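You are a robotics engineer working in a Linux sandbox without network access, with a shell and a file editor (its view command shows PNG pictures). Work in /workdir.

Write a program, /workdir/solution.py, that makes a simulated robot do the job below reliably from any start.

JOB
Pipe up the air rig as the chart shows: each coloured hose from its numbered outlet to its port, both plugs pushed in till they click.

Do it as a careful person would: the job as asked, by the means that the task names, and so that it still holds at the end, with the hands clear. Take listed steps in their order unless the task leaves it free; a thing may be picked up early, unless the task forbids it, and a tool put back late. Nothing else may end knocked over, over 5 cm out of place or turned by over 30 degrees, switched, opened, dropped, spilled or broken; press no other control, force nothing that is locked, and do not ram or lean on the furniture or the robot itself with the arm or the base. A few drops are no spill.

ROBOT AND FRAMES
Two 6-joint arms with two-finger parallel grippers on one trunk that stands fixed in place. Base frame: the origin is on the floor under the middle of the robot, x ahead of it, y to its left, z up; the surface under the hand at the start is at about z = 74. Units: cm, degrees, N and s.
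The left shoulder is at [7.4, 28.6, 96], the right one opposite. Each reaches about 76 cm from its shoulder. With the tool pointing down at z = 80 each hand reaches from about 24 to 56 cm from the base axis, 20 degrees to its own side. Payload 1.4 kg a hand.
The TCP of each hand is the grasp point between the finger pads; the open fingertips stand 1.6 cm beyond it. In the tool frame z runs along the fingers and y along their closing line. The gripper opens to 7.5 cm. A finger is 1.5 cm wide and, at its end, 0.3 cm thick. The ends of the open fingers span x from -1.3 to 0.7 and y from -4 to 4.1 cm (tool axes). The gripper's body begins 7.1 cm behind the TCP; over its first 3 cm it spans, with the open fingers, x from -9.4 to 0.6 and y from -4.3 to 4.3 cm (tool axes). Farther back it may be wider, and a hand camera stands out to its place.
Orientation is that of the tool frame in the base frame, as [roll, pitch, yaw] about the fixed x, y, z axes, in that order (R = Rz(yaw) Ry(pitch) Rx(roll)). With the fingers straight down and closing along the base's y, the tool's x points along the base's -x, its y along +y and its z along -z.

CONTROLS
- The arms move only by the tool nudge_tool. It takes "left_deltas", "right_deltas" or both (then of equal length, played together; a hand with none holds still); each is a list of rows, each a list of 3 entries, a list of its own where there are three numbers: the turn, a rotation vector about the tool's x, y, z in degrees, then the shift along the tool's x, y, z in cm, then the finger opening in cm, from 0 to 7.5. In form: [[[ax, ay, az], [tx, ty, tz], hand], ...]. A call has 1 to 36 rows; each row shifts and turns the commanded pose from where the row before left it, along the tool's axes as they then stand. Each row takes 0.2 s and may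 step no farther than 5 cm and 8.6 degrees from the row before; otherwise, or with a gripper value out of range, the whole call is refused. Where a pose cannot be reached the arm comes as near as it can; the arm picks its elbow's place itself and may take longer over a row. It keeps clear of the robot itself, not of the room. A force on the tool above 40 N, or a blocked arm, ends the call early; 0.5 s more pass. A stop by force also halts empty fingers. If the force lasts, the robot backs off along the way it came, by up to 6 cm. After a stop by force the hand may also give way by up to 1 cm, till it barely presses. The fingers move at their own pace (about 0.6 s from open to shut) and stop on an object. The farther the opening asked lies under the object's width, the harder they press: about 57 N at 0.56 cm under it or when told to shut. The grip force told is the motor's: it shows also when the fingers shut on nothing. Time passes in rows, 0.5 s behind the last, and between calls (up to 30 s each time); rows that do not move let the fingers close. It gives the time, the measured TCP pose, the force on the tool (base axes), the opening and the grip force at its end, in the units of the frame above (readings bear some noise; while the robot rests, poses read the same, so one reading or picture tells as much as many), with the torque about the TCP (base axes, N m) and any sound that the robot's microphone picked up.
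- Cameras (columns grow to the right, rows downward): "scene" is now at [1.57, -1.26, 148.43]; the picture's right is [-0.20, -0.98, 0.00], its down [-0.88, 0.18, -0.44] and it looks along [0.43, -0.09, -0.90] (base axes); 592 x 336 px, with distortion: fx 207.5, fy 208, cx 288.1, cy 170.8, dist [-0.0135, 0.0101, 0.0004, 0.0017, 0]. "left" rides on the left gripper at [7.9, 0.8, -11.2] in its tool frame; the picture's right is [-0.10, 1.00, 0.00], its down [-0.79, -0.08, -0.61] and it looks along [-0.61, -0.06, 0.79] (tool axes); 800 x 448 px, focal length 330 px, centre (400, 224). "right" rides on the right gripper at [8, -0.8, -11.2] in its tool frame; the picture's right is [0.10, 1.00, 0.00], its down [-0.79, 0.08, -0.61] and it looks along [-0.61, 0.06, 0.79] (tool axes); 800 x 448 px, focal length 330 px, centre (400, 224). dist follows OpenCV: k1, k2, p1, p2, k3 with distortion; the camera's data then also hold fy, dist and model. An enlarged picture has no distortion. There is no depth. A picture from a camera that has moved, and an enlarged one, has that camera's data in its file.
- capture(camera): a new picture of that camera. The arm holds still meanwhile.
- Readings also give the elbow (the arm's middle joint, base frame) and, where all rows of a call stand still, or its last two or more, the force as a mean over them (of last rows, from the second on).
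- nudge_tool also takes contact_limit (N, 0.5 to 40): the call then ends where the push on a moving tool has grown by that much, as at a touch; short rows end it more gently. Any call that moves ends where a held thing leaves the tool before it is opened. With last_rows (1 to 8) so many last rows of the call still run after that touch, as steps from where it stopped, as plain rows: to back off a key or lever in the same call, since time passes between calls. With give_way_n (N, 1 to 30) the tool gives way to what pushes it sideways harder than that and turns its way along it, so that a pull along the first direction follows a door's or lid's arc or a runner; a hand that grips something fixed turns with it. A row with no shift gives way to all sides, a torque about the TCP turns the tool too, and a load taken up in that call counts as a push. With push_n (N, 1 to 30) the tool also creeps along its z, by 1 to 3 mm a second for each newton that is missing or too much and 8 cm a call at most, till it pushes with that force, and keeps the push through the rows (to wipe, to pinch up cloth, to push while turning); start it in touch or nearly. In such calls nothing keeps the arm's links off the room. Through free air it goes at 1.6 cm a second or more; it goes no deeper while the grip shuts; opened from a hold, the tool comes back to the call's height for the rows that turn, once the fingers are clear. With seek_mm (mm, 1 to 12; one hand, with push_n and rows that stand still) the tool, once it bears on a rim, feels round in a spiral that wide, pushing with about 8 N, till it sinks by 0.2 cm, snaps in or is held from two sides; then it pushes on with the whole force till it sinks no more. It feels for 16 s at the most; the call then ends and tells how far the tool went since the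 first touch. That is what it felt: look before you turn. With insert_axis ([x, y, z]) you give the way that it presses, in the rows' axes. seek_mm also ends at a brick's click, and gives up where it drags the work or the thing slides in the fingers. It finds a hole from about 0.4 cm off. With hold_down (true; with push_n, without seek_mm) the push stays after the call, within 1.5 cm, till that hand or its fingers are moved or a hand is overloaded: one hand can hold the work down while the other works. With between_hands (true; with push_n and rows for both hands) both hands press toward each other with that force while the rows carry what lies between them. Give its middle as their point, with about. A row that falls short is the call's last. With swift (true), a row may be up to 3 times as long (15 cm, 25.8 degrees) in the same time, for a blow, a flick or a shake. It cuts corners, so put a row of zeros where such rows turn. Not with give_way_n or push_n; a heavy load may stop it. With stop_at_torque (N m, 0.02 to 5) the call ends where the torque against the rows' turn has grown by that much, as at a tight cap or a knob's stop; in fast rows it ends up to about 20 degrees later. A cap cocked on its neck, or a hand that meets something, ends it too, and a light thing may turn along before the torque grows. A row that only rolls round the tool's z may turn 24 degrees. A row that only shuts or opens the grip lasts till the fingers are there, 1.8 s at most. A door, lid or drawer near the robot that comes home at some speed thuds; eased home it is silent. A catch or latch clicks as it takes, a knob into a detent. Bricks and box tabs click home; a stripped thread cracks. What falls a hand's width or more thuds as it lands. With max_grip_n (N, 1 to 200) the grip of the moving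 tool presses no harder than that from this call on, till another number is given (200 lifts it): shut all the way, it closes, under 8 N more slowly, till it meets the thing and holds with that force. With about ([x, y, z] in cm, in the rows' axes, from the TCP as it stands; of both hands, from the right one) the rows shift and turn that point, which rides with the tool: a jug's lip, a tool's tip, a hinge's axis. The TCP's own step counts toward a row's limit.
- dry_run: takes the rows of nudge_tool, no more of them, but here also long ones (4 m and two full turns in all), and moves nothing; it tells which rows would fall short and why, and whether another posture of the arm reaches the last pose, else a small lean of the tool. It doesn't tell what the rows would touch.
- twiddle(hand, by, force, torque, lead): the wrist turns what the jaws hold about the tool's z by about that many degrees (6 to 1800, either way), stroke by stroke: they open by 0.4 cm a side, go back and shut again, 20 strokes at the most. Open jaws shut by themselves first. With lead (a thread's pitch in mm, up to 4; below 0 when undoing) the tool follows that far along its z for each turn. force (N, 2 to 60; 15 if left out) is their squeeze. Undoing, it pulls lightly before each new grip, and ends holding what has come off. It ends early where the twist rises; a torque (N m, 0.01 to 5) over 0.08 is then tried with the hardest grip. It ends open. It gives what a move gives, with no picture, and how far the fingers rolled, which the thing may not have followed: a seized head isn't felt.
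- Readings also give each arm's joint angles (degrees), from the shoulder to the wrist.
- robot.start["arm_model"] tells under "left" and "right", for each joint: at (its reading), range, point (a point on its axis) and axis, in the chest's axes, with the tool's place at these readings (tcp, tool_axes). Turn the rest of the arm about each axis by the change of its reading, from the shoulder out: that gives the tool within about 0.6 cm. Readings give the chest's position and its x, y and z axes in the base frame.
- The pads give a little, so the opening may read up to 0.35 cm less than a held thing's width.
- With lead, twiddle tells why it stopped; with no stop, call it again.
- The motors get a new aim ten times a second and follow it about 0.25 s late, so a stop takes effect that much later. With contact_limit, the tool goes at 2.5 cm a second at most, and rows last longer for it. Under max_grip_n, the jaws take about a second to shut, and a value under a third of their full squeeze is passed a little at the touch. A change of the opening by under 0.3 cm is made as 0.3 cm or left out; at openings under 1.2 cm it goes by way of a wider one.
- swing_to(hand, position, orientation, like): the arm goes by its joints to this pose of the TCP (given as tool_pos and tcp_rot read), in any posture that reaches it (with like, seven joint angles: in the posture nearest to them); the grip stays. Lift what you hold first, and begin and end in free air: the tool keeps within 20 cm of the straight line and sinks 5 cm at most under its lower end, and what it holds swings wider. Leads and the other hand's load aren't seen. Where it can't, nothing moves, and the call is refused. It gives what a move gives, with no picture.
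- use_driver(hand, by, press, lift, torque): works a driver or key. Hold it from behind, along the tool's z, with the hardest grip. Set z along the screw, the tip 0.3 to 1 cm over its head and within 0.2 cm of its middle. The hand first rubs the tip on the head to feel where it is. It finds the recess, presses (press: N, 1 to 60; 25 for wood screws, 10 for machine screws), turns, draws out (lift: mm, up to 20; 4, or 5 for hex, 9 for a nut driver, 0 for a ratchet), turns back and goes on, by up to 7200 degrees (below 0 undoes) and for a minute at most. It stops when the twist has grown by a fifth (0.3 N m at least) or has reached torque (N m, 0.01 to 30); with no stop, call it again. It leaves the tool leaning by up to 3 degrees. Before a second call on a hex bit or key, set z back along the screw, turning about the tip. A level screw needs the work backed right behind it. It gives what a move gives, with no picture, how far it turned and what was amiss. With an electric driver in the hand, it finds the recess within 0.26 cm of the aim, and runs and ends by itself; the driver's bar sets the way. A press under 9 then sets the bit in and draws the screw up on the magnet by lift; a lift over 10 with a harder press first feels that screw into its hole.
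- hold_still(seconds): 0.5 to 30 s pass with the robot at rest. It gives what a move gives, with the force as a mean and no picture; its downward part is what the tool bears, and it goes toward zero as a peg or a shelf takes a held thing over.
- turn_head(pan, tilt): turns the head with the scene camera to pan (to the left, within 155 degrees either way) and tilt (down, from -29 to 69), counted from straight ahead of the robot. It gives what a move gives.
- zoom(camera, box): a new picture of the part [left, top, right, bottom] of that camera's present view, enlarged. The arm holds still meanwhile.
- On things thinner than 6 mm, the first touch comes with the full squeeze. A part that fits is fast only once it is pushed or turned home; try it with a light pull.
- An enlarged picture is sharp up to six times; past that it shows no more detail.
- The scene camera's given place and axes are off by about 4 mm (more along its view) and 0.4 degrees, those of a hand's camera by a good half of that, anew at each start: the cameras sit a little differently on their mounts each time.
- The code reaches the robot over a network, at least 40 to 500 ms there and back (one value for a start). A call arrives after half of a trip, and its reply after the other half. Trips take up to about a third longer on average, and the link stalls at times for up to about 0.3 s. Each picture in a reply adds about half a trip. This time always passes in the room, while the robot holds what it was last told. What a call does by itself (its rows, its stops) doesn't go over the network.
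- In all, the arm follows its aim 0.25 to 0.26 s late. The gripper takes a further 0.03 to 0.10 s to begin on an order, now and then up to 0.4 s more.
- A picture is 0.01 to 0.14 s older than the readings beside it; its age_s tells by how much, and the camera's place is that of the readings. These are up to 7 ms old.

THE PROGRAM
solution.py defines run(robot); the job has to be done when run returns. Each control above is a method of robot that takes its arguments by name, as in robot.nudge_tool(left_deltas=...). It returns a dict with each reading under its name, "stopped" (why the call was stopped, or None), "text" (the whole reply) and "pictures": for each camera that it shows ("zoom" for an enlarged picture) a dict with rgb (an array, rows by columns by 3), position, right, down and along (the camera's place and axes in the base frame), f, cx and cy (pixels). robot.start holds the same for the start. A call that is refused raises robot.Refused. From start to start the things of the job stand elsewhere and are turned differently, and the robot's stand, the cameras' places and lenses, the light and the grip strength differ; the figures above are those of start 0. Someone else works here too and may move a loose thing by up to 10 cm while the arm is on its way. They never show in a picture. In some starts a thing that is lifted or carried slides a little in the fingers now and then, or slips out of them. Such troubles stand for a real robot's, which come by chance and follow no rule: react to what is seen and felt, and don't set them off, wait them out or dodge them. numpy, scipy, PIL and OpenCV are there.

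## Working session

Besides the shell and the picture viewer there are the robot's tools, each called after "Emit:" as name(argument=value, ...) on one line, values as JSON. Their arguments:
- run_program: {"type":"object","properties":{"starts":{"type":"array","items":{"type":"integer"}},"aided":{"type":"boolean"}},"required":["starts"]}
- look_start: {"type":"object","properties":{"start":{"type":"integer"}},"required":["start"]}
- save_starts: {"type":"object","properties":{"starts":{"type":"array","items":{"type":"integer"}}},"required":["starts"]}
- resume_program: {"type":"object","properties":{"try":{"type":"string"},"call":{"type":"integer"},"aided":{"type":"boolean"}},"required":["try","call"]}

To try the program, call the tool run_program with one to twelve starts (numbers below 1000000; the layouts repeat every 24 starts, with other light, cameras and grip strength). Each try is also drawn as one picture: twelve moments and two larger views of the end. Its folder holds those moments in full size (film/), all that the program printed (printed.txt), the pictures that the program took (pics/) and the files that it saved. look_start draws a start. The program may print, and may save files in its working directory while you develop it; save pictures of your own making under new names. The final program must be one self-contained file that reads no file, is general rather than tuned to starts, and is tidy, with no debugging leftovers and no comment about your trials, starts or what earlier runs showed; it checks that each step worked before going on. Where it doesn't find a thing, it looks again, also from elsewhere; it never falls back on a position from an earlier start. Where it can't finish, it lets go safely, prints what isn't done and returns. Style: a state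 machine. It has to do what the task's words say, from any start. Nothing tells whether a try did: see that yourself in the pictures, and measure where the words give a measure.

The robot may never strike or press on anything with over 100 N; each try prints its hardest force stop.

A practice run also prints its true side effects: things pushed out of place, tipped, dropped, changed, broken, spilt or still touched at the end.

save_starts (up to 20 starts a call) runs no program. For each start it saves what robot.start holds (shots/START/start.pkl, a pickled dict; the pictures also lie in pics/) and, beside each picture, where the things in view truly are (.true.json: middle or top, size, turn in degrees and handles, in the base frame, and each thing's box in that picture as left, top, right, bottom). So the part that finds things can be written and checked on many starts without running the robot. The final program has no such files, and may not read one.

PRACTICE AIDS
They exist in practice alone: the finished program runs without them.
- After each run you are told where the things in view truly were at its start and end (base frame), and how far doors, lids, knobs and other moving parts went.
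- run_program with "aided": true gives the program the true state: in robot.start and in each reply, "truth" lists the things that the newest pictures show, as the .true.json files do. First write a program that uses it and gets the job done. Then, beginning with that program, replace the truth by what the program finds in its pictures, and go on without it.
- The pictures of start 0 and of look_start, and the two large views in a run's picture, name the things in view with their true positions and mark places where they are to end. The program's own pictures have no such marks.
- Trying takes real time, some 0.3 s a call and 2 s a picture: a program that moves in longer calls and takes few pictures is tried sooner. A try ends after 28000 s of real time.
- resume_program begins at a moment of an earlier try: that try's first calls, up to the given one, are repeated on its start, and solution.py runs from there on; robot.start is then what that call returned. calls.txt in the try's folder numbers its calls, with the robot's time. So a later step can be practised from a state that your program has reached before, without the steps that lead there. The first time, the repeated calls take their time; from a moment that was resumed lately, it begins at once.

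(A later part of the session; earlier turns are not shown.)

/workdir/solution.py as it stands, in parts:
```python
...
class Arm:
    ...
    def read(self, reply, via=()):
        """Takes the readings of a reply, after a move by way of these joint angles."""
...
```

View /workdir/v/a.png

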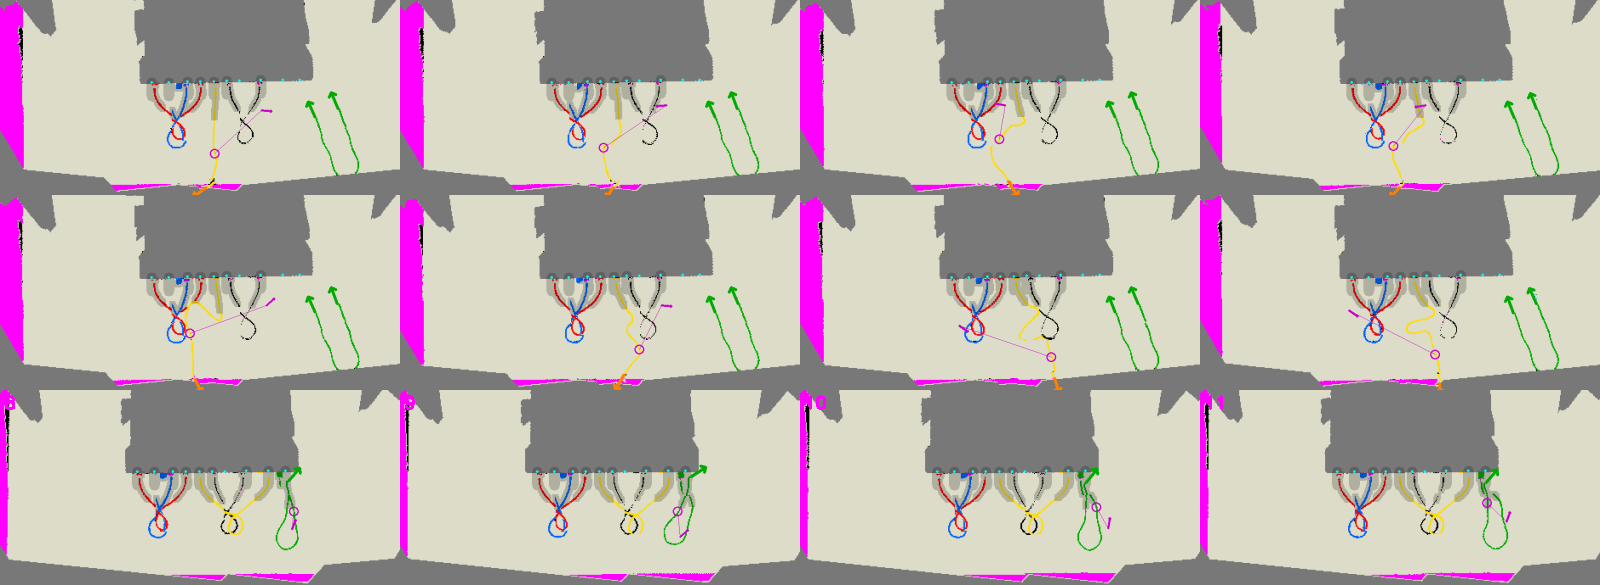

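```bash
cd /workdir && sh dev/b.sh && wc -l src/*.py solution.py && python -c "import ast;ast.parse(open('solution.py').read())" && cat src/70_job.py
```

```text
   341 src/10_core.py
   212 src/20_rig.py
    80 src/25_chart.py
   169 src/30_plug.py
   305 src/40_bench.py
   144 src/50_hand.py
   206 src/60_plan.py
   396 src/70_job.py
  1957 solution.py
  3810 total


# ---------------------------------------------------------------- the job

class Job:
    """The state machine: each state is a method that gives the next one."""
    MOST_ROUNDS = 70  # moves and recoveries in all
    AIMS = ((0, 0), (0, 0), (0, 0), (0, 0.2), (0, -0.2), (0.2, 0), (-0.2, 0))  # left and up, try by try at a socket
    # y (to the arm's own side), x, z and tilt of the hand's looks for the rig, and of those in reserve
    SEARCH = ((38, 42, 94, 10), (18, 42, 94, 15), (14, 27, 94, 5), (0, 40, 89, 28))
    WIDER_SEARCH = ((25, 30, 98, 25), (5, 30, 98, 25), (-5, 28, 92, 20), (12, 36, 90, 35))
    STATIONS = ((-2, 38), (-12, 22), (-26, 24), (-26, -2), (-12, 2), (-12, -18), (-26, -26), (-2, -38))  # rig axes

    def __init__(self, robot):
        self.robot = robot
        left, right = Arm(robot, "left"), Arm(robot, "right")
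        left.other, right.other = right, left
        self.arms = {"left": left, "right": right}
        self.rig = Rig(self.arms)
        self.calibrated = set()
        self.chart = {}  # the two sockets of each colour
        self.filled = {}  # the colour in each socket that has its plug
        self.clicked = set()
        self.lead = np.zeros(2)  # how far left and up a stroke at the socket has to be aimed
        self.doubts = Counter()  # how often the plug in a socket was let go without a click, or taken hold of again
        self.failures = []  # places where a grasp did not work
        self.rounds = self.tries = 0
        self.busy = None  # the arm that is over the bench
        self.bench = self.move = self.held = self.hole = self.sight = None

    def run(self):
        state = self.find_rig
        while state:
            try:
                state = state()
            except (Trouble, self.robot.Refused) as trouble:
                print("Trouble:", trouble)
                state = self.recover

    # ---- getting about

    def travel(self, arm, pose, opening=None, height=None):
        arm.move(*([pose] if self.rig.place is None else route(arm, self.rig, arm.pose, pose, height)), opening=opening)

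    def park(self, arm):
        self.travel(arm, (np.array([24.0, 44.0 * SIDES[arm.side], 95.0]), hand_axes(0, 5)), 7.5)

    def go(self, arm, pose, opening=None):
        """Brings an arm to a pose, once the other one is out of the way."""
        if self.busy is arm.other:
            self.park(arm.other)
        self.busy = arm
        self.travel(arm, pose, opening)

    def look_from(self, arm, place, heading, tilt):
        self.go(arm, within_reach(arm, (np.array(place, float), hand_axes(heading, tilt))), 7.5)
        return arm.look()

    # ---- finding things

    def find_rig(self):
        """Finds the rig with each hand's camera and calibrates that arm on it."""
        for arm in self.arms.values():
            self.park(arm)
        for side in sorted(set(SIDES) - self.calibrated):
            arm, sign, views, first = self.arms[side], SIDES[side], [], None
            for search in (self.SEARCH, self.WIDER_SEARCH):
                if first is None:
                    views += [self.look_from(arm, (x, y * sign, z), 0, tilt) for y, x, z, tilt in search]
                    views[0].balance()
                    first = next(filter(self.rig.find, sorted(views, key=lambda view: -len(ring_blobs(view)))), None)
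            if first is None:
                print("The", side, "hand's camera does not find the rig.")
                return self.finish
            self.rig.measure_fingertips(views)
            for view in sorted(views, key=lambda view: np.linalg.norm(view.q - first.q))[1:]:
                self.rig.add(view, reach=1.5)
            for y, heading, tilt in ((20, -30, 30), (-3, 15, 25), (10, 0, 30)):
                place = self.rig.place[0] - 11, y * sign, 87 if heading else 84
                self.rig.add(self.look_from(arm, place, heading * sign, tilt), reach=1.5)
            self.calibrated.add(side)
        return self.read_chart

    def read_chart(self):
        """Looks at the chart until each of its rows has been read the same from two places."""
        votes = Counter()
        for back, height, tilt in ((-7, 104, 46), (-12, 107, 42), (-4, 102, 50)):
            for side, across, heading in (("right", -2, 8), ("left", 9, -8), ("left", 15, -15), ("right", -8, 12)):
                x, y, _ = self.rig.point([back, across, 0])
                votes.update(chart_rows(self.look_from(self.arms[side], (x, y, height), heading, tilt), self.rig))
                rows = sorted(row for row, count in votes.most_common(len(OUTLETS)) if count >= 2)
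                if len({entry for row in rows for entry in row}) == 3 * len(OUTLETS):
                    self.chart = {colour: (outlet, port) for outlet, colour, port in rows}
                    return self.survey
        print("The chart cannot be read.")
        return self.finish

    def survey(self):
        """Looks over the bench and the sockets."""
        if self.rounds >= self.MOST_ROUNDS:
            return self.finish
        stations, views = [self.rig.point([u, v, 0]) for u, v in self.STATIONS], []
        for arm in sorted(self.arms.values(), key=lambda arm: arm is not self.busy):
            own = [place for place in stations if (place[1] > 0) == (arm.side == "left")]
            for x, y, _ in sorted(own, key=lambda place: abs(place[1]), reverse=arm is not self.busy):
                place = np.array([max(x, 25), y, 94])
                tilt = next((tilt for tilt in (0, 5, 10) if arm.reaches((place, hand_axes(0, tilt)))), 15)
                views.append(self.look_from(arm, place, 0, tilt))
                label_view(views[-1], self.rig)
        self.filled = {}
        for colour, names in self.chart.items():
            for name in names:
                shown = plug_shown(views, self.rig, name, colour)
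                if name in self.clicked and shown is not False or shown and self.doubts[name] > 2:
                    self.filled[name] = colour
                elif shown and self.doubts[name]:
                    return self.plan_retake(name, colour)
        loose = Counter(colour for colour, names in self.chart.items() for name in names if name not in self.filled)
        if not loose:
            proud = [name for name in proud_plugs(views, self.rig, self.filled) if self.doubts[name] < 2]
            return self.plan_retake(proud[0], self.filled[proud[0]]) if proud else self.finish
        self.bench = Bench(self.rig, views, loose, self.filled)
        self.bench.guess_hidden(loose, self.filled)
        return self.choose

    def choose(self):
        self.rounds += 1
        self.move = Planner(self.rig, self.bench, self.chart, self.filled, self.failures).next_move()
        if self.move:
            return self.take_hose if self.move.grasp.by_hose else self.take_plug
        if not self.failures:
            return self.finish
        self.failures.clear()
        return self.survey

    # ---- taking and laying down

    def hover(self, pose, hint=None):
        """Looks from just above a grasp; gives what that view shows of the bench."""
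        arm, plug = self.move[:2]
        arm.adrift = True
        self.go(arm, within_reach(arm, pose), 3.0)
        view = arm.look()
        label_view(view, self.rig)
        return Bench(self.rig, [view], {plug.colour: 2}, self.filled, hint)

    def shut_on(self, pose, opening, narrowest, widest):
        """Goes down to a pose and shuts the fingers there on something of such a width."""
        arm = self.move.arm
        if not hand_fits(self.rig, pose, margin=-0.1):
            raise Trouble("the hand has no room")
        arm.move(shifted(pose, 1.9 * UP), opening=opening)
        arm.settle(shifted(pose, 1.7 * UP), GRIP, 0.15, 3)
        arm.move(shifted(pose, 0.2 * UP), step=0.6)
        arm.settle(pose, GRIP, 0.15, 2)
        arm.play([], 0.0, still=5)
        if not narrowest < arm.width < widest:
            raise Trouble("the fingers shut on %.1f cm" % arm.width)

    def grip_plug(self, plug, pose, opening):
        """Takes a plug by its sleeve, and notes how it sits in the fingers."""
        self.shut_on(pose, opening, 1.0, 1.4)
        tool = self.move.arm.pose[1]
        along = unit(tool.T @ plug.axes[:, 0] * [1, 0, 1])
        left = np.array([0, np.sign(tool[:, 1] @ plug.axes[:, 1]), 0])
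        self.held = Plug(plug.colour, GRIP + SET_BACK * along, np.c_[along, left, np.cross(along, left)])
        self.tries, self.lead = 0, np.zeros(2)

    def take_plug(self):
        plug, grasp = self.move[1:3]
        swing = grasp.heading - plug.heading
        self.failures.append(grasp.place)
        for _ in range(2):
            expected, bench = plug, self.hover(plug_pose(plug, plug.place, plug.heading + swing, grasp.tilt, HOVER), plug)
            plug = min(bench.plugs, key=lambda plug: np.linalg.norm(plug.place - expected.place), default=None)
            if plug is None or np.linalg.norm(plug.place - expected.place) > 2.5 or abs(wrap(plug.heading - expected.heading)) > 35:
                raise Trouble("the plug is not where it was")
            if np.linalg.norm(plug.place - expected.place) < 1.2:
                break
        heading, room = plug.heading + swing, bench.room(plug, bench.hose_at(plug))
        place, opening, _ = straddle(bench, room, plug.point(-SET_BACK), heading, SLEEVE_RADIUS)
        self.grip_plug(plug, plug_pose(plug, place, heading, grasp.tilt, TOUCH), opening)
        self.failures.pop()
        return self.draw_back

    def draw_back(self):
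        """Draws the plug back before it is lifted, so that its nose does not take another hose along."""
        arm = self.move.arm
        back = -level(heading_of(arm.pose[1] @ self.held.axes[:, 0]))
        for distance in (4, 3, 2):
            pose = shifted(arm.pose, distance * back + 0.7 * UP)
            if arm.reaches(pose) and hand_fits(self.rig, pose):
                arm.move(pose, step=1.0)
                break
        return self.carry if self.move.socket else self.lay

    def take_hose(self):
        plug, grasp = self.move[1:3]
        self.failures.append(grasp.place)
        bench = self.hover(grip_pose(*grasp[:3], HOVER))
        stretch = bench.stretch_at(plug.colour, grasp.place, grasp.heading)
        if stretch is None or abs(wrap(stretch[1] - grasp.heading)) > 35:
            raise Trouble("the hose is not where it was")
        place, heading, cells = stretch
        place, opening, _ = straddle(bench, bench.room(passed=cells), place, heading, HOSE_RADIUS + 0.15)
        self.shut_on(grip_pose(place, heading, grasp.tilt, TOUCH), opening, 0.12, 0.7)
        self.move.arm.play([], max_grip_n=HOSE_SQUEEZE)
        self.held = plug
        return self.draw_clear

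    def draw_clear(self):
        """Draws a hose that lies beside the rig outward, so that its plugs do not catch on the rig's corner."""
        arm = self.move.arm
        depth, across, _ = self.rig.local(arm.pose[0])
        if depth > -4:
            outward = np.sign(across) * 8 * self.rig.axes[:, 1] - 2 * self.rig.axes[:, 0]
            arm.move(shifted(arm.pose, 2 * UP), within_reach(arm, shifted(arm.pose, 2 * UP + outward)), step=1.5)
        return self.lay

    def lay(self):
        """Lays what is held on its spot."""
        arm, _, grasp, _, spot = self.move
        pose = grip_pose(*spot, grasp.tilt, 0.1)
        self.travel(arm, shifted(pose, 2.5 * UP), height=DRAG if grasp.by_hose else None)
        arm.move(shifted(pose, 0.5 * UP), step=0.7)
        arm.settle(pose, GRIP, 0.25, 2)
        return self.let_go

    def put_back(self):
        """Gives up a plug for now: it goes back to where it lay."""
        self.hole = None
        self.failures.append(self.move.grasp.place)
        self.move = self.move._replace(socket=None, spot=self.move.grasp[:2])
        return self.lay

    def let_go(self):
        arm = self.busy
        if self.hole is not None and self.move.socket not in self.clicked:
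            self.doubts[self.move.socket] += 1
        self.held = self.hole = None
        arm.play([], max(2.6, arm.opening), still=4, max_grip_n=200)
        arm.move(within_reach(arm, shifted(arm.pose, 5 * UP)), step=1.5)
        return self.survey if self.chart else self.find_rig

    # ---- plugging in

    def entry(self, depth):
        """The hand's pose with the held plug's tip so deep in the socket."""
        return placing(self.held, self.hole + (depth - TIP) * self.rig.axes[:, 0], self.rig.axes)

    def tip(self):
        """Where the held plug's tip is from the socket's mouth: inward, to the left and up."""
        place, tool = self.move.arm.pose
        return (place + tool @ self.held.point(TIP) - self.hole) @ self.rig.axes

    def press(self, force, rows, still=3):
        """Pushes the held plug along the socket's axis, building the force up over some rows; says if it clicked."""
        arm = self.move.arm
        arm.anchor()
        before = arm.command
        target = arm.joints_for(self.entry(max(self.tip()[0], 0) + 0.15 * np.sign(force)))
        command = target + np.clip((target - arm.q) / 0.3, -1, 1) * arm.lag(target)
        command += arm.strain(target, self.held.place, force * self.rig.axes[:, 0])
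        arm.play([before + (command - before) * (k + 1) / rows for k in range(rows)], still=still)
        if arm.width < 0.8:
            raise Trouble("the plug has left the fingers")
        return "snap" in arm.reply["text"]

    def shove(self, force, rows):
        """Presses and slackens again; says if the plug clicked."""
        arm = self.move.arm
        clicked = self.press(force, rows)
        arm.play([arm.q])
        return clicked or "snap" in arm.reply["text"]

    def stroke(self, depth, force=0.0):
        """Runs the tip along the socket's axis to a depth; gives how far beside its aim it ended."""
        arm, aim = self.move.arm, np.add(self.AIMS[self.tries], (0, DROOP))
        start, end = (shifted(self.entry(d), self.rig.axes[:, 1:] @ (aim + self.lead)) for d in (depth - 1.5, depth))
        arm.stroke(start, end, arm.strain(arm.q, self.held.place, force * self.rig.axes[:, 0]))
        return self.tip()[1:] - aim

    def carry(self):
        hole = self.rig.socket(self.move.socket)
        self.clicked.discard(self.move.socket)
        self.travel(self.move.arm, placing(self.held, hole - (TIP + 3.0) * self.rig.axes[:, 0], self.rig.axes))
        self.hole = hole
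        return self.align

    def align(self):
        """Stops the plug's tip before its socket, and sees how the two stand to each other."""
        arm = self.move.arm
        if arm.width < 0.8:
            raise Trouble("the plug has left the fingers")
        if self.tries >= len(self.AIMS):
            return self.put_back
        miss = self.stroke(-1.5)
        if self.tries == 0:
            self.lead -= miss
        view = arm.look(HAND_ZOOM)
        self.held = fit_held(view, self.held, 0.03 if self.tries else 0.22)
        if self.held.score < 0.28 or not hand_fits(self.rig, self.entry(1.4), margin=-0.8):
            return self.put_back
        seen, score = find_hole(view, self.rig, self.move.socket, self.held)
        self.hole = seen if score > 0.6 else self.hole
        self.sight = unit(self.held.point(TIP) - (view.position - view.tool[0]) @ view.tool[1])
        return self.push

    def push(self):
        """Feels the tip into the socket. Where it meets the rim instead, that tells how far from the camera it is."""
        miss, touch = self.stroke(0.3, 3), self.tip()[0]
        if self.shove(12, 4):
            return self.check
        if self.tip()[0] > touch + 0.15:
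            return self.seat
        self.lead -= miss
        self.held.place = self.held.place - self.sight * np.clip(touch, -0.6, 0.6) / (self.sight @ self.held.axes[:, 0])
        self.tries += 1
        return self.align

    def seat(self):
        """Pushes a plug that has found its socket home. Where it binds, the hand rocks it about its tip."""
        for force, rock in ((21, 0), (22, 3), (23, 3), (23, -9)):
            axes = self.held.axes @ turn([0, rock, 0])
            self.held = Plug(self.held.colour, self.held.point(TIP) - TIP * axes[:, 0], axes)
            if self.shove(force, 8) or self.move.socket in self.clicked:
                return self.check
        return self.withdraw

    def check(self):
        """Tries the plug that has clicked with a light pull, and presses it up again."""
        depth = self.tip()[0]
        self.shove(-4, 3)
        if self.tip()[0] < depth - 0.7:
            return self.withdraw
        self.shove(12, 3)
        self.clicked.add(self.move.socket)
        print("The", self.held.colour, "plug has clicked into", self.move.socket)
        return self.let_go

    def withdraw(self):
        """Draws the plug back from its socket for another try; one that sticks stays there for now."""
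        self.tries += 1
        self.clicked.discard(self.move.socket)
        self.move.arm.move(self.entry(-2.0), step=0.8)
        if self.tip()[0] > 0:
            return self.let_go
        return self.align if self.tries < 2 else self.put_back

    def plan_retake(self, name, colour):
        self.rounds += 1
        self.doubts[name] += 1
        plug = seated_plug(self.rig, name, colour)
        grasp = Grasp(plug.point(-12), plug.heading, PLUG_TILTS[0], 2.6, False)
        self.move = Move(arms_for(self.rig, name)[0], plug, grasp, name, None)
        return self.retake

    def retake(self):
        """Takes hold again of a plug that sits in its socket but is not home."""
        arm, plug, grasp, name, _ = self.move
        pose = socket_pose(self.rig, name)
        arm.adrift = True
        self.go(arm, shifted(pose, 3.5 * UP), grasp.opening)
        self.grip_plug(plug, pose, grasp.opening)
        self.hole = arm.pose[0] + arm.pose[1] @ self.held.point(SEATED)
        return self.seat

    # ---- ending

    def recover(self):
        """After trouble: puts a held plug back where it lay, or lets go, and then looks again."""
        self.rounds += 1
        if self.rounds > self.MOST_ROUNDS + 6:
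            return self.report
        for arm in self.arms.values():
            arm.adrift = True
        if self.busy is None:
            return self.find_rig
        if self.held and self.busy.width > 0.8 and (self.hole is None or self.tip()[0] < -0.5):
            if self.move.socket or self.move.spot[0] is not self.move.grasp.place:
                return self.put_back
        return self.let_go

    def finish(self):
        self.rounds = max(self.rounds, self.MOST_ROUNDS)
        for arm in self.arms.values():
            self.park(arm)
        return self.report

    def report(self):
        missing = [name for name in Rig.SOCKETS if name not in self.clicked]
        print("Not done: no plug has clicked into " + ", ".join(missing) if missing else "All hoses are plugged in.")


def run(robot):
    Job(robot).run()
```

```bash
cd /workdir && cat src/10_core.py src/50_hand.py; cat dev/hook.py
```

```text
"""Pipes up the air rig as its chart shows.

Units are cm, degrees and N; places are in the base frame unless said otherwise.
"""
import itertools
from collections import Counter, namedtuple

import cv2
import numpy as np
from scipy.optimize import linear_sum_assignment
from scipy.spatial.transform import Rotation

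TABLE = 74.0
BENCH_TINT = np.array([1.05, 1.02, 0.93])
UP = np.array([0.0, 0.0, 1.0])
SIDES = {"left": 1, "right": -1}


class Trouble(Exception):
    """A step did not work; the state machine decides how to go on."""


# ---------------------------------------------------------------- geometry

def turn(vector):
    """The rotation matrix of a rotation vector in degrees."""
    return cv2.Rodrigues(np.radians(np.asarray(vector, float)))[0]


def turn_vector(matrix):
    return Rotation.from_matrix(matrix).as_rotvec(degrees=True)


def unit(vector):
    return vector / (np.linalg.norm(vector, axis=-1, keepdims=True) + 1e-12)


def wrap(angle):
    return (angle + 180.0) % 360.0 - 180.0


def level(heading):
    """The level unit vector with this heading."""
    return np.array([np.cos(np.radians(heading)), np.sin(np.radians(heading)), 0.0])


def heading_of(vector):
    return np.degrees(np.arctan2(vector[1], vector[0]))


def frame(heading, pitch=0.0):
    """Axes whose x has this heading and rises by this pitch."""
    return turn([0, 0, heading]) @ turn([0, -pitch, 0])


def hand_axes(heading, tilt):
    """Tool axes with the fingers down, leaning forward by tilt, and the camera behind."""
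    return frame(heading, tilt) @ np.diag([-1.0, 1.0, -1.0])


def poses_between(start, end, step, angle):
    """Evenly spaced poses after start, up to and with end."""
    swing = turn_vector(start[1].T @ end[1])
    shift = end[0] - start[0]
    count = max(1, int(np.ceil(max(np.linalg.norm(shift) / step, np.linalg.norm(swing) / angle))))
    return [(start[0] + shift * k / count, start[1] @ turn(swing * k / count)) for k in range(1, count + 1)]


class Chain:
    """The kinematics of one arm."""
    JOINTS = [0, 1, 3, 4, 5, 6]

    def __init__(self, start, side):
        model = start["arm_model"][side]
        chest = np.array(start["chest position"], float)
        self.side = side
        self.at = np.array(model["at"], float)[self.JOINTS]
        self.range = np.array(model["range"], float)[self.JOINTS]
        self.axes = unit(np.array(model["axis"], float)[self.JOINTS])
        self.points = np.array(model["point"], float)[self.JOINTS] + chest
        self.tcp = np.array(model["tcp"], float) + chest
        self.tool = Rotation.from_matrix(np.array(model["tool_axes"], float).T).as_matrix()

    def links(self, q):
        """The tool's place and axes, and every joint's axis and a point on it."""
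        rotation, shift = np.eye(3), np.zeros(3)
        axes, points = np.empty((6, 3)), np.empty((6, 3))
        for j in range(6):
            axes[j], points[j] = rotation @ self.axes[j], rotation @ self.points[j] + shift
            rotation = rotation @ turn(self.axes[j] * (q[j] - self.at[j]))
            shift = points[j] - rotation @ self.points[j]
        return rotation @ self.tcp + shift, rotation @ self.tool, axes, points

    def pose(self, q):
        return self.links(q)[:2]

    def solve(self, pose, seed=None, margin=0.0):
        """The joint angles of a pose, or None where the arm does not reach it."""
        if seed is None:
            swing = -SIDES[self.side] * heading_of(pose[0] - self.points[0])
            seed = [swing, 45, 90, 40, 90, swing]
        q = np.array(seed, float)
        for _ in range(25):
            place, rotation, axes, points = self.links(q)
            error = np.r_[pose[0] - place, 20 * np.radians(turn_vector(pose[1] @ rotation.T))]
            if np.abs(error).max() < 1e-3:
                inside = (q >= self.range[:, 0] + margin) & (q <= self.range[:, 1] - margin)
                return q if inside.all() else None
            jacobian = np.vstack([np.cross(axes, place - points).T, 20 * axes.T])
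            change = np.linalg.solve(jacobian.T @ jacobian + 1e-3 * np.eye(6), jacobian.T @ error)
            q += np.degrees(change) * min(1.0, 0.35 / np.abs(change).max())
        return None


# ---------------------------------------------------------------- arms

class Arm:
    """One arm: its calibration, its last command, and moves that allow for joint friction."""
    STIFFNESS = np.array([80.0, 80.0, 70.0, 10.0, 10.0, 10.0])  # N m per radian
    BACKLASH = np.array([0.16, 0.0, 0.0, 0.0, 0.17, 0.0])  # either way, in the joints that bear no weight

    def __init__(self, robot, side):
        self.robot, self.side = robot, side
        self.chain = Chain(robot.start, side)
        self.offset = np.zeros(6)  # true joint angles less read ones
        self.mount = np.zeros(6)  # true camera turn and shift against the given ones
        self.base = np.zeros(3)  # true place of the whole arm against the given one
        self.q = np.array(robot.start[side + "_joint angles"], float)[Chain.JOINTS]
        self.opening = 7.5
        self.gains = np.ones(3)  # take the colour cast out of its pictures
        self.other = None
        self.adrift = False  # whether a stop has moved the commanded pose
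        self.read(robot.start)
        self.aim = self.read_pose

    def read(self, reply, via=()):
        """Takes the readings of a reply, after a move by way of these joint angles."""
        self.reply = reply
        place, angles = reply[self.side + "_tool_pos"], reply[self.side + "_tcp_rot"]
        self.read_pose = np.array(place, float), Rotation.from_euler("xyz", angles, degrees=True).as_matrix()
        rough = np.array(reply[self.side + "_joint angles"], float)[Chain.JOINTS]
        fine = self.chain.solve(self.read_pose, rough, margin=-5)
        for motors in [*via, rough if fine is None or np.abs(fine - rough).max() > 0.5 else fine]:
            self.q = np.clip(self.q, motors - self.BACKLASH, motors + self.BACKLASH)
        self.width = reply[self.side + "_width"]
        self.force = np.array(reply[self.side + "_wrist_force"], float)

    def links(self, q):
        """The tool's true place and axes, and the joints' axes and places, at these joint readings."""
        place, tool, axes, points = self.chain.links(q + self.offset)
        return place + self.base, tool, axes, points + self.base

    @property
    def pose(self):
        return self.links(self.q)[:2]

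    def reaches(self, pose, elbow=30.0):
        """Whether the arm takes this pose with room to spare in every joint and its elbow bent."""
        q = self.chain.solve((pose[0] - self.base, pose[1]), margin=6.0)
        return q is not None and q[2] > elbow

    def joints_for(self, pose):
        """The joint readings at which the tool truly has this pose."""
        for seed in (self.q + self.offset, None):
            q = self.chain.solve((pose[0] - self.base, pose[1]), seed)
            if q is not None:
                return q - self.offset
        raise Trouble("a pose is out of reach")

    def strain(self, q, point, force):
        """How far the commands must lead the joints for a point of the tool to push with a force."""
        place, tool, axes, points = self.links(q)
        return np.degrees(np.cross(axes, (place + tool @ point - points) / 100) @ force / self.STIFFNESS)

    def anchor(self):
        """After a stop of either arm, which shifts the commands of both, commands the pose where this one stands."""
        if self.adrift:
            self.aim = self.read_pose
            try:
                self.read(self.robot.swing_to(
                    hand=self.side, position=list(self.reply[self.side + "_tool_pos"]),
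                    orientation=list(self.reply[self.side + "_tcp_rot"]), like=list(self.reply[self.side + "_joint angles"])))
            except self.robot.Refused:
                return
            self.adrift = bool(self.reply["stopped"])

    def play(self, commands, opening=None, still=2, via=(), **options):
        """Runs through joint commands; gives the reason of a stop, or None."""
        self.anchor()
        if opening is not None:
            self.opening = opening
        steps, last = [], self.aim
        for q in commands:
            steps += poses_between(last, self.chain.pose(q), 4.9, 8.5)
            last = steps[-1]
        steps += [last] * still
        for first in range(0, len(steps), 36):
            rows = []
            for place, axes in steps[first:first + 36]:
                rows.append([turn_vector(self.aim[1].T @ axes).tolist(),
                             (self.aim[1].T @ (place - self.aim[0])).tolist(), float(self.opening)])
                self.aim = place, axes
            self.read(self.robot.nudge_tool(**{self.side + "_deltas": rows}, **options), via)
            self.adrift = "out of reach" in self.reply["text"]
            if self.reply["stopped"]:
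                self.aim = self.read_pose
                self.adrift = self.other.adrift = True
                return self.reply["stopped"]
        return None

    @property
    def command(self):
        """The joint angles that the motors were last told."""
        q = self.chain.solve(self.aim, self.q, -10)
        return self.q if q is None else q

    def lag(self, q):
        """How far friction and play keep each joint behind a moving command; the shoulder's grows with its load."""
        span = np.linalg.norm((self.chain.pose(q)[0] - self.chain.points[0])[:2])
        return np.array([0.38, 0.027 * span, 0.8, 0.85, 0.7, 0.5]) + self.BACKLASH

    def move(self, *poses, opening=None, step=3.5):
        """Goes through the poses, along straight lines where the joints allow it."""
        path = [self.q]
        for pose in poses:
            first, last, start = path[-1], self.joints_for(pose), self.links(path[-1])[:2]
            count = len(poses_between(start, pose, step, 2 * step))
            for share in np.arange(1, count + 1) / count:
                blend = first + share * (last - first) + self.offset
                place = start[0] + share * (pose[0] - start[0]) - self.base
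                straight = self.chain.solve((place, self.chain.pose(blend)[1]), blend)
                path.append((blend if straight is None else straight) - self.offset)
        commands = [q + 0.85 * self.lag(q) * np.clip((q - before) / 0.2, -1, 1) for before, q in zip(path, path[1:])]
        stopped = self.play(commands, opening, via=path[1:-1])
        if stopped:
            raise Trouble("a move was stopped: " + stopped)

    def settle(self, pose, point=np.zeros(3), within=0.08, tries=5):
        """Creeps on until a point of the tool is where the pose puts it; gives the error left."""
        for attempt in range(tries + 1):
            place, axes = self.pose
            error = np.linalg.norm(place + axes @ point - pose[0] - pose[1] @ point)
            if attempt == tries or (error < within and np.linalg.norm(turn_vector(axes.T @ pose[1])) < 0.8):
                return error
            command, way, lag = self.command, self.joints_for(pose) - self.q, self.lag(self.q)
            lead = np.maximum((command - self.q) * np.sign(way), 0.8 * lag)
            moving = np.abs(way) > [0.04, 0.04, 0.05, 0.1, 0.1, 0.2]
            goal = np.where(moving, self.q + 0.9 * way + np.sign(way) * np.minimum(lead, 2.2 * lag), command)
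            stopped = self.play([(command + goal) / 2, goal], still=3)
            if stopped:
                raise Trouble("a move was stopped: " + stopped)

    def stroke(self, start, end, last_push=0.0):
        """Goes to one pose and from there in a slow run to another. Every joint is kept moving
        all through the run, so that friction leaves the same error each time."""
        goal = self.joints_for(end)
        way = goal - self.joints_for(start)
        sign = np.where(way < 0, -1.0, 1.0)
        way, lead = sign * np.maximum(np.abs(way), 0.6), sign * self.lag(goal)
        run = [goal + lead - share * way for share in np.linspace(1, 0, 7)]
        stopped = self.play([goal - way - lead] * 4 + run + [run[-1] + last_push / 2, run[-1] + last_push], via=[goal - way])
        if stopped:
            raise Trouble("a move was stopped: " + stopped)

    def look(self, box=None):
        """A picture from this hand's camera, enlarged if a box is given."""
        if box is None:
            return View(self, self.robot.capture(camera=self.side)["pictures"][self.side])
        return View(self, self.robot.zoom(camera=self.side, box=[int(round(b)) for b in box])["pictures"]["zoom"])


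class View:
    """A picture from a hand camera, placed by the arm's present calibration."""

    def __init__(self, arm, picture):
        self.arm, self.q, self.opening = arm, arm.q.copy(), arm.width
        self.rgb = np.ascontiguousarray(picture["rgb"], np.uint8)
        self.smooth = self.labels = self.rig_labels = None
        self.f, self.centre = float(picture["f"]), np.array([picture["cx"], picture["cy"]], float) - 0.5
        place, axes = arm.read_pose
        given = Rotation.from_matrix(np.array([picture[k] for k in ("right", "down", "along")], float).T)
        self.given = axes.T @ (np.array(picture["position"], float) - place), axes.T @ given.as_matrix()
        self.slack = np.zeros(6)  # this picture's own share of the joint errors
        self.place_camera()

    def place_camera(self):
        self.tool = self.arm.links(self.q + self.slack)[:2]
        self.position = self.tool[0] + self.tool[1] @ (self.given[0] + self.given[1] @ self.arm.mount[3:])
        self.axes = self.tool[1] @ self.given[1] @ turn(self.arm.mount[:3])

    @property
    def colours(self):
        """The picture from 0 to 1, without its colour cast and with less grain."""
        if self.smooth is None:
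            self.smooth = cv2.GaussianBlur(np.float32(self.rgb * self.arm.gains / 255), (0, 0), 0.6)
        return self.smooth

    def sample(self, pixels, picture=None):
        """The picture's values at a two-dimensional array of pixels."""
        picture = self.colours if picture is None else picture
        return cv2.remap(picture, np.float32(pixels), None, cv2.INTER_LINEAR, borderMode=cv2.BORDER_REPLICATE)

    def balance(self):
        """Sets the camera's gains by the bench top, which fills the near half of this picture."""
        bench = np.median(self.rgb[:170, 100:700].reshape(-1, 3), axis=0)
        self.arm.gains = BENCH_TINT * bench.mean() / bench
        self.smooth = None

    def slopes(self, points):
        """How the pixels of points change with the arm's offsets, mount and base, and with the points."""
        local = (points - self.position) @ self.axes
        by_local = np.zeros((len(points), 2, 3))
        by_local[:, 0, 0] = by_local[:, 1, 1] = self.f / local[:, 2]
        by_local[:, :, 2] = -self.f * local[:, :2] / local[:, 2:] ** 2
        by_point = by_local @ self.axes.T
        _, _, axes, pivots = self.arm.links(self.q)
        axes, pivots = np.vstack([axes, self.axes.T]), np.vstack([pivots, [self.position] * 3])
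< truncated lines 318-327 >
... + self.centre

    def rays(self, pixels):
        flat = (np.asarray(pixels, float) - self.centre) / self.f
        return np.concatenate([flat, np.ones_like(flat[..., :1])], axis=-1) @ self.axes.T

    def on_level(self, pixels, height):
        """Where the rays of pixels meet a level plane."""
        rays = self.rays(pixels)
        return self.position + rays * (height - self.position[2]) / np.minimum(rays[..., 2:], -1e-3)

    def holds(self, pixels, border=0):
        size = np.array(self.rgb.shape[1::-1])
        return ((pixels >= border) & (pixels <= size - 1 - border)).all(axis=-1)



# ---------------------------------------------------------------- handling

GRIP = np.array([-0.45, 0.0, 1.33])  # where the middle of a held sleeve lies, tool axes
FINGER_END = box((-0.7, 0.4), (0,), (1.55,))
PLUG_TILTS = (30.0, 35.0)  # the hand leans so much on a plug that is to go in
SHIFT_TILTS = (*PLUG_TILTS, 39.0, 10.0)  # and on one that is only to be laid elsewhere
HOSE_SQUEEZE = 4.0  # so lightly held, a hose slips before it pulls a plug out
SET_BACK = 0.15  # a sleeve is taken so far behind its middle, which keeps the fingers off the rig
TOUCH = -0.2  # aimed so low, the fingertips rest lightly on the bench
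HOVER = 5.5  # and from so high, the hand has a last look
DROOP = 0.13  # a held plug's tip is aimed so much above the middle of a socket
CARRY = TABLE + 9.5
DRAG = TABLE + 5.5  # a hose is drawn along at this height
NEAR_EDGE = -27.0  # nothing is laid down farther in front of the rig
LANE = -8.0  # the hand crosses the bench at least this far in front of the rig
KEEP_OUT = RIG_PARTS + [box((12, 40), (-26, 32), (-4, 30))]  # with the chart, rig axes
HAND_ZOOM = (290, 140, 510, 263)  # the part of a picture with the held plug and the socket ahead of it


def grip_pose(place, heading, tilt, gap=0.0):
    """The pose in which the fingers stand on both sides of a place, with a gap above the bench."""
    axes = hand_axes(heading, tilt)
    x, y, _ = place - axes @ GRIP
    return np.array([x, y, TABLE + gap - (FINGER_END @ axes[2]).min()]), axes


def plug_pose(plug, place, heading, tilt, gap):
    """The same for a plug that may be raised or aslant; the tilt is added to its slant."""
    slant = plug.pitch * np.cos(np.radians(heading - plug.heading))
    tcp, axes = grip_pose(place, heading, np.clip(tilt + slant, 0, max(SHIFT_TILTS)))
    return tcp + (gap + max(plug.place[2] - (tcp + axes @ GRIP)[2], 0)) * UP, axes


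def shifted(pose, by):
    return pose[0] + by, pose[1]


def hand_points(opening):
    """Points all over the gripper and its camera, tool axes."""
    parts = gripper_parts(opening) + [box((0, 9.8), (-3, 3), (-15, -9.8))]
    shares = np.linspace(0, 1, 7)[:, None]
    return np.vstack([a + shares * (b - a) for part in parts for a, b in itertools.combinations(part, 2)])


HAND_POINTS = hand_points(2.6)


def hand_fits(rig, pose, margin=0.3):
    """Whether the hand in this pose is clear of the rig, the chart and the robot's stand."""
    points = pose[0] + HAND_POINTS @ pose[1].T
    local = rig.local(points)
    for part in KEEP_OUT:
        if ((local > part.min(axis=0) - margin) & (local < part.max(axis=0) + margin)).all(axis=1).any():
            return False
    return not ((points[:, 0] < 15.7 + 2 * margin) & (points[:, 2] < 92)).any()


def can_take(arm, rig, place, heading, tilt):
    pose = grip_pose(place, heading, tilt)
    return arm.reaches(pose) and hand_fits(rig, pose)


def straddle(bench, room, place, heading, radius):
    """How the fingertips best come down on both sides of a thing: their middle, their opening and their clearance."""
    gaps, half = np.arange(0.85, -0.2, -0.1), 0.17
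    sides = []
    for side in (1, -1):
        marks = box((-1.3, -0.5, 0.3), side * (radius + gaps + half), (0,)) @ frame(heading).T
        clear = np.minimum(room[bench.cells(place + marks)].reshape(3, -1).min(axis=0) - half, gaps)
        sides.append((radius + gaps[clear.argmax()], clear.max()))
    (left, right), clearances = np.transpose(sides)
    return place + (left - right) / 2 * level(heading + 90), max(left + right, 1.3), clearances.min()


def within_reach(arm, pose):
    """This pose, or the nearest one that the arm reaches: toward its shoulder, or with the hand turned."""
    inward = unit((arm.chain.points[0] - pose[0]) * [1, 1, 0])
    changes = itertools.product(range(20), (0, -10, 10, -30, 30, -60, 60))
    for step, swing in sorted(changes, key=lambda change: change[0] + abs(change[1])):
        near = pose[0] + step * inward, turn(swing * UP) @ pose[1]
        if arm.reaches(near, elbow=20):
            return near
    raise Trouble("a pose is out of reach")


def route(arm, rig, start, end, height=None):
    """The poses from one to another: up, back to the lane in front of the rig, along it, in and down."""
    legs = []
    for place, axes in (start, end):
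        depth = rig.local(place)[0]
        high = np.array([place[0], place[1], max(place[2], height or (CARRY if depth < -1 else CARRY + 4.5))])
        legs.append([within_reach(arm, (spot, axes)) for spot in (high, high - max(depth - LANE, 0) * rig.axes[:, 0])])
    poses = [start] + legs[0] + legs[1][::-1] + [end]
    return [b for a, b in zip(poses, poses[1:])
            if b is end or np.linalg.norm(a[0] - b[0]) > 0.3 or not np.allclose(a[1], b[1])]


def placing(held, place, axes):
    """The tool's pose that brings a held plug (given in tool axes) to a place, with these axes."""
    tool = axes @ held.axes.T
    return place - tool @ held.place, tool


def fit_held(view, held, doubt):
    """The pose of the plug between the fingers, in tool axes. Its height in them is known to within the doubt."""
    place, tool = view.tool
    guess = HeldPlug(held.colour, place + tool @ held.place, tool @ held.axes)
    edges, found = Edges(view, guess, 0.04), []
    for up in doubt * np.arange(-1, 4):
        changes = np.array(list(itertools.product(np.arange(-1.6, 1.2, 0.05), [0], [up], range(-15, 20), [0])))
        places, axes = guess.varied(changes)
        scores = edges.scores(places, axes) - 0.02 * ((changes / [1.0, 1, 0.5, 10, 1]) ** 2).sum(axis=1)
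        found.append(HeldPlug(held.colour, places[scores.argmax()], axes[scores.argmax()], scores.max()))
    plug = fit_plug([view], max(found, key=lambda plug: plug.score), [0.4, 0.05, doubt, 1.5, 0.8], (0.04, 0.03, 0.025))
    return Plug(held.colour, (plug.place - place) @ tool, tool.T @ plug.axes, plug.score)


def find_hole(view, rig, name, held):
    """The middle of a socket as this view places it, seen between the fingers and over the held plug."""
    cell, half, reach = 0.02, 1.1, 0.6
    shown = np.ones(view.rgb.shape[:2], np.float32)
    for part in gripper_parts(view.opening - 0.1):
        paint(shown, view, view.tool[0] + part @ view.tool[1].T, 0, 3)
    hide_plug(shown, view, Plug(held.colour, view.tool[0] + view.tool[1] @ held.place, view.tool[1] @ held.axes), 0, 0.1)
    patch, shown = rig.face_patch(view, name, half + reach, cell), rig.face_patch(view, name, half + reach, cell, shown)
    if patch is None:
        return None, 0.0
    radius = np.hypot(*np.mgrid[-55:56, -55:56]) * cell
    layers = [(patch.mean(axis=2), np.interp(radius, [0.33, 0.39, 0.47], [0, 0.7, 1]), radius < 0.7),
              (blueness(patch), np.interp(radius, [0.72, 0.78, 0.97, 1.03], [0, 1, 1, 0]), (radius > 0.5) & (radius < half))]
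    score = 0
    for picture, pattern, window in layers:
        def total(a, b):
            return cv2.matchTemplate(np.float32(shown * a), np.float32(window * b), cv2.TM_CCORR)
        count, of_picture, of_pattern = total(1, 1) + 1, total(picture, 1), total(1, pattern)
        spread = (total(picture ** 2, 1) - of_picture ** 2 / count) * (total(1, pattern ** 2) - of_pattern ** 2 / count)
        score += (total(picture, pattern) - of_picture * of_pattern / count) / np.sqrt(np.maximum(spread, 1.0)) / 2
    peak = peak_of(score)
    if peak is None:
        return None, 0.0
    left, up = (peak - (len(score) - 1) / 2) * cell
    return rig.point([0, left + rig.SOCKETS[name], up]), score.max()

# ---- dev hook
import pickle, time as _time, builtins as _b, traceback as _tb
np.set_printoptions(precision=2, suppress=True, linewidth=200)
LOG = []; DBG = open('dbg.txt', 'w'); BRIEF = []
def print(*a): _b.print(*a, file=DBG, flush=True)
class _Robot:
    def __init__(s, robot):
        s._r = robot; s.start = robot.start; s.Refused = robot.Refused; s.n = 0; s.truth = {}; s.t = 0
    def __getattr__(s, name):
        f = getattr(s._r, name)
        def g(**k):
            try: r = f(**k)
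            except s.Refused as e: print('  REFUSED', name, str(e)[:200]); raise
            s.n += 1; s.t = r.get('t', s.t)
            if r.get('truth') is not None: s.truth = r['truth']
            odd = [l for l in r['text'].split('\n') if ('heard' in l and 'snap' not in l) or 'short' in l]
            if odd or (r.get('stopped') and 'blocked' not in r['stopped']): print('  TEXT', s.n, TAG[0], name, str(odd)[:200], (r.get('stopped') or '')[:110])
            return r
        return g
_look = Arm.look
def look(s, box=None):
    v = _look(s, box); j = JOB[0]
    LOG.append(dict(n=s.robot.n, side=s.side, box=box, reply={k: x for k, x in s.reply.items() if k not in ('pictures', 'truth', 'text', 'arm_model')},
                    truth=s.robot.truth, offset=s.offset.copy(), mount=s.mount.copy(), base=s.base.copy(), gains=s.gains.copy(), q=s.q.copy(), tag=TAG[0], rig=j.rig.place, held=j.held and (j.held.colour, j.held.place, j.held.axes), socket=j.move and j.move.socket, filled=dict(j.filled), qs={k: a.q.copy() for k, a in j.arms.items()}, k=len(MAPS), failures=list(j.failures)))
    if TAG[0] == 'survey': VIEWS.append(v); del VIEWS[:-8]
    return v
Arm.look = look
TAG = ['']; VIEWS = []; Job.MOST_ROUNDS = 34
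PAL=np.array([(0,100,255),(255,0,0),(255,220,0),(0,0,0),(0,170,0),(220,220,200),(255,0,255),(120,120,120)],np.uint8)
def draw_bench(b,move=None,k=2):
    im=cv2.resize(PAL[b.map],None,fx=k,fy=k,interpolation=cv2.INTER_NEAREST)
    P=lambda p:tuple(int((i+.5)*k) for i in b.cells(p)[::-1])
    m=cv2.resize(np.uint8(b.fixed),None,fx=k,fy=k,interpolation=cv2.INTER_NEAREST)>0; im[m]=im[m]*0.8
    for p in b.plugs: cv2.arrowedLine(im,P(p.point(-2)),P(p.point(3)),[int(c) for c in PAL[COLOURS.index(p.colour)]] if p.score else (255,128,0),6,tipLength=.3)
    for n in Rig.SOCKETS: cv2.circle(im,P(b.rig.socket(n)),3,(0,255,255),-1)
    if move:
        cv2.circle(im,P(move.grasp.place),10,(200,0,200),2)
        cv2.line(im,P(move.grasp.place),P(b.rig.socket(move.socket) if move.socket else move.spot[0]),(200,0,200),1)
        if move.spot: cv2.arrowedLine(im,P(move.spot[0]),P(move.spot[0]+3*level(move.spot[1])),(200,0,200),3)
    return im
MAPS = []
def _wrap(name):
    f = getattr(Job, name)
    def g(s):
        TAG[0] = name; t0 = _time.process_time()
        if name in ('put_back', 'withdraw', 'retake', 'recover'): print('  >', name, s.robot.n); BRIEF.append('T' if name == 'retake' else name[0].upper())
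        r = f(s)
        if name == 'find_rig': print('rig', s.rig.place, len(s.rig.fingertips), [a.mount for a in s.arms.values()])
        if name == 'read_chart': print('chart', s.robot.n, s.chart)
        if name == 'survey' and VIEWS:
            odd = [(n, plug_shown(VIEWS[-8:], s.rig, n, c)) for c, ns in s.chart.items() for n in ns]
            odd = [o for o in odd if o[1] != (o[0] in s.clicked)]
            if odd: print('  SHOWN', odd)
        if name == 'check': BRIEF.append('+' if r.__name__ != 'withdraw' and r != s.withdraw else '?')
        if name == 'lay': BRIEF.append('h' if s.move.grasp.by_hose else 'l')
        if name == 'choose':
            m = s.move; G = m and m.grasp
            print('#%d call %d t %.0f n=%d cpu %.1f' % (len(MAPS), s.robot.n, s.robot.t, sum(p.score > 0 for p in s.bench.plugs), _time.process_time() - t0), m and '%s %s %s h%.0f t%.0f o%.1f %s -> %s' % (m.arm.side, m.plug.colour + (' r%.1f p%.0f' % (m.plug.rise, m.plug.pitch)) * int(m.plug.rise > 0.15), G.place[:2], G.heading, G.tilt, G.opening, 'HOSE' * G.by_hose, m.socket or (m.spot[0][:2], round(m.spot[1]))))
            MAPS.append(0); cv2.imwrite('map%02d.png' % (len(MAPS) - 1), draw_bench(s.bench, m)[::-1, ::-1, ::-1])
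        if name == 'align' and s.hole is not None:
            print('  held', s.held.place, 'pitch %.1f score %.2f' % (np.degrees(np.arcsin((hand_axes(0, s.move.grasp.tilt) @ s.held.axes)[2, 0])), s.held.score), 'hole', (s.hole - s.rig.socket(s.move.socket))[1:], 'tip', s.tip())
        return r
    setattr(Job, name, g)
for _n in ('find_rig', 'read_chart', 'survey', 'choose', 'take_plug', 'take_hose', 'draw_back', 'draw_clear', 'lay', 'put_back', 'let_go', 'carry', 'align', 'push', 'seat', 'check', 'withdraw', 'retake', 'recover', 'finish'): _wrap(_n)
JOB = []; PLAYS = []
_play = Arm.play
def play(s, commands, opening=None, still=2, via=(), **k):
    q0 = s.q.copy(); r = _play(s, commands, opening, still, via, **k); j = JOB[0]
    PLAYS.append(dict(n=s.robot.n, side=s.side, tag=TAG[0], k=len(MAPS), q0=q0, cmd=commands[-1] if len(commands) else None, q=s.q.copy(), stop=r, offset=s.offset, base=s.base, mount=s.mount,
        reply={k: x for k, x in s.reply.items() if k.startswith(s.side)}, snap='snap' in s.reply['text'], held=j.held and (j.held.place, j.held.axes), hole=j.hole))
    return r
Arm.play = play
_settle = Arm.settle
def settle(s, pose, point=np.zeros(3), within=0.08, tries=5):
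    e = _settle(s, pose, point, within, tries)
    if tries == 2 and TAG[0] != 'lay': print('  settled %.2f' % e, s.pose[0] + s.pose[1] @ point - pose[0] - pose[1] @ point)
    return e
Arm.settle = settle
_press, _shove = Job.press, Job.shove
def press(s, force, rows, still=3):
    r = _press(s, force, rows, still); a = s.move.arm; PLAYS[-1]['force'] = force
    if force > 2: _b.print('    F', force, s.tip(), a.force, 'STOP' * bool(a.reply['stopped']), 'SNAP' * r, file=DBG, end='' if force > 5 else '\n')
    return r
def shove(s, force, rows):
    r = _shove(s, force, rows); print('    ->', s.tip()); return r
Job.press, Job.shove = press, shove
_stroke = Job.stroke
def stroke(s, depth, force=0.0):
    m = _stroke(s, depth, force); PLAYS[-1]['force'] = force
    if force: print('    poke', s.tries, s.tip(), 'lead', s.lead); BRIEF.append('.' * (s.tries > 0))
    return m
Job.stroke = stroke
_init = Job.__init__
def _i(s, r): _init(s, r); JOB.append(s)
Job.__init__ = _i
_run = run
def run(robot):
    r = _Robot(robot)
    try: _run(r)
    except Exception: print(_tb.format_exc()); _b.print('CRASH', _tb.format_exc()[-300:])
    finally:
        pickle.dump(dict(start={k: x for k, x in robot.start.items() if k != 'pictures'}, log=LOG, plays=PLAYS), open('log.pkl', 'wb'))
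        _b.print('calls', r.n, 't', r.t, 'cpu', round(_time.process_time(), 1), ''.join(BRIEF), len(JOB[0].clicked)); DBG.close()
```

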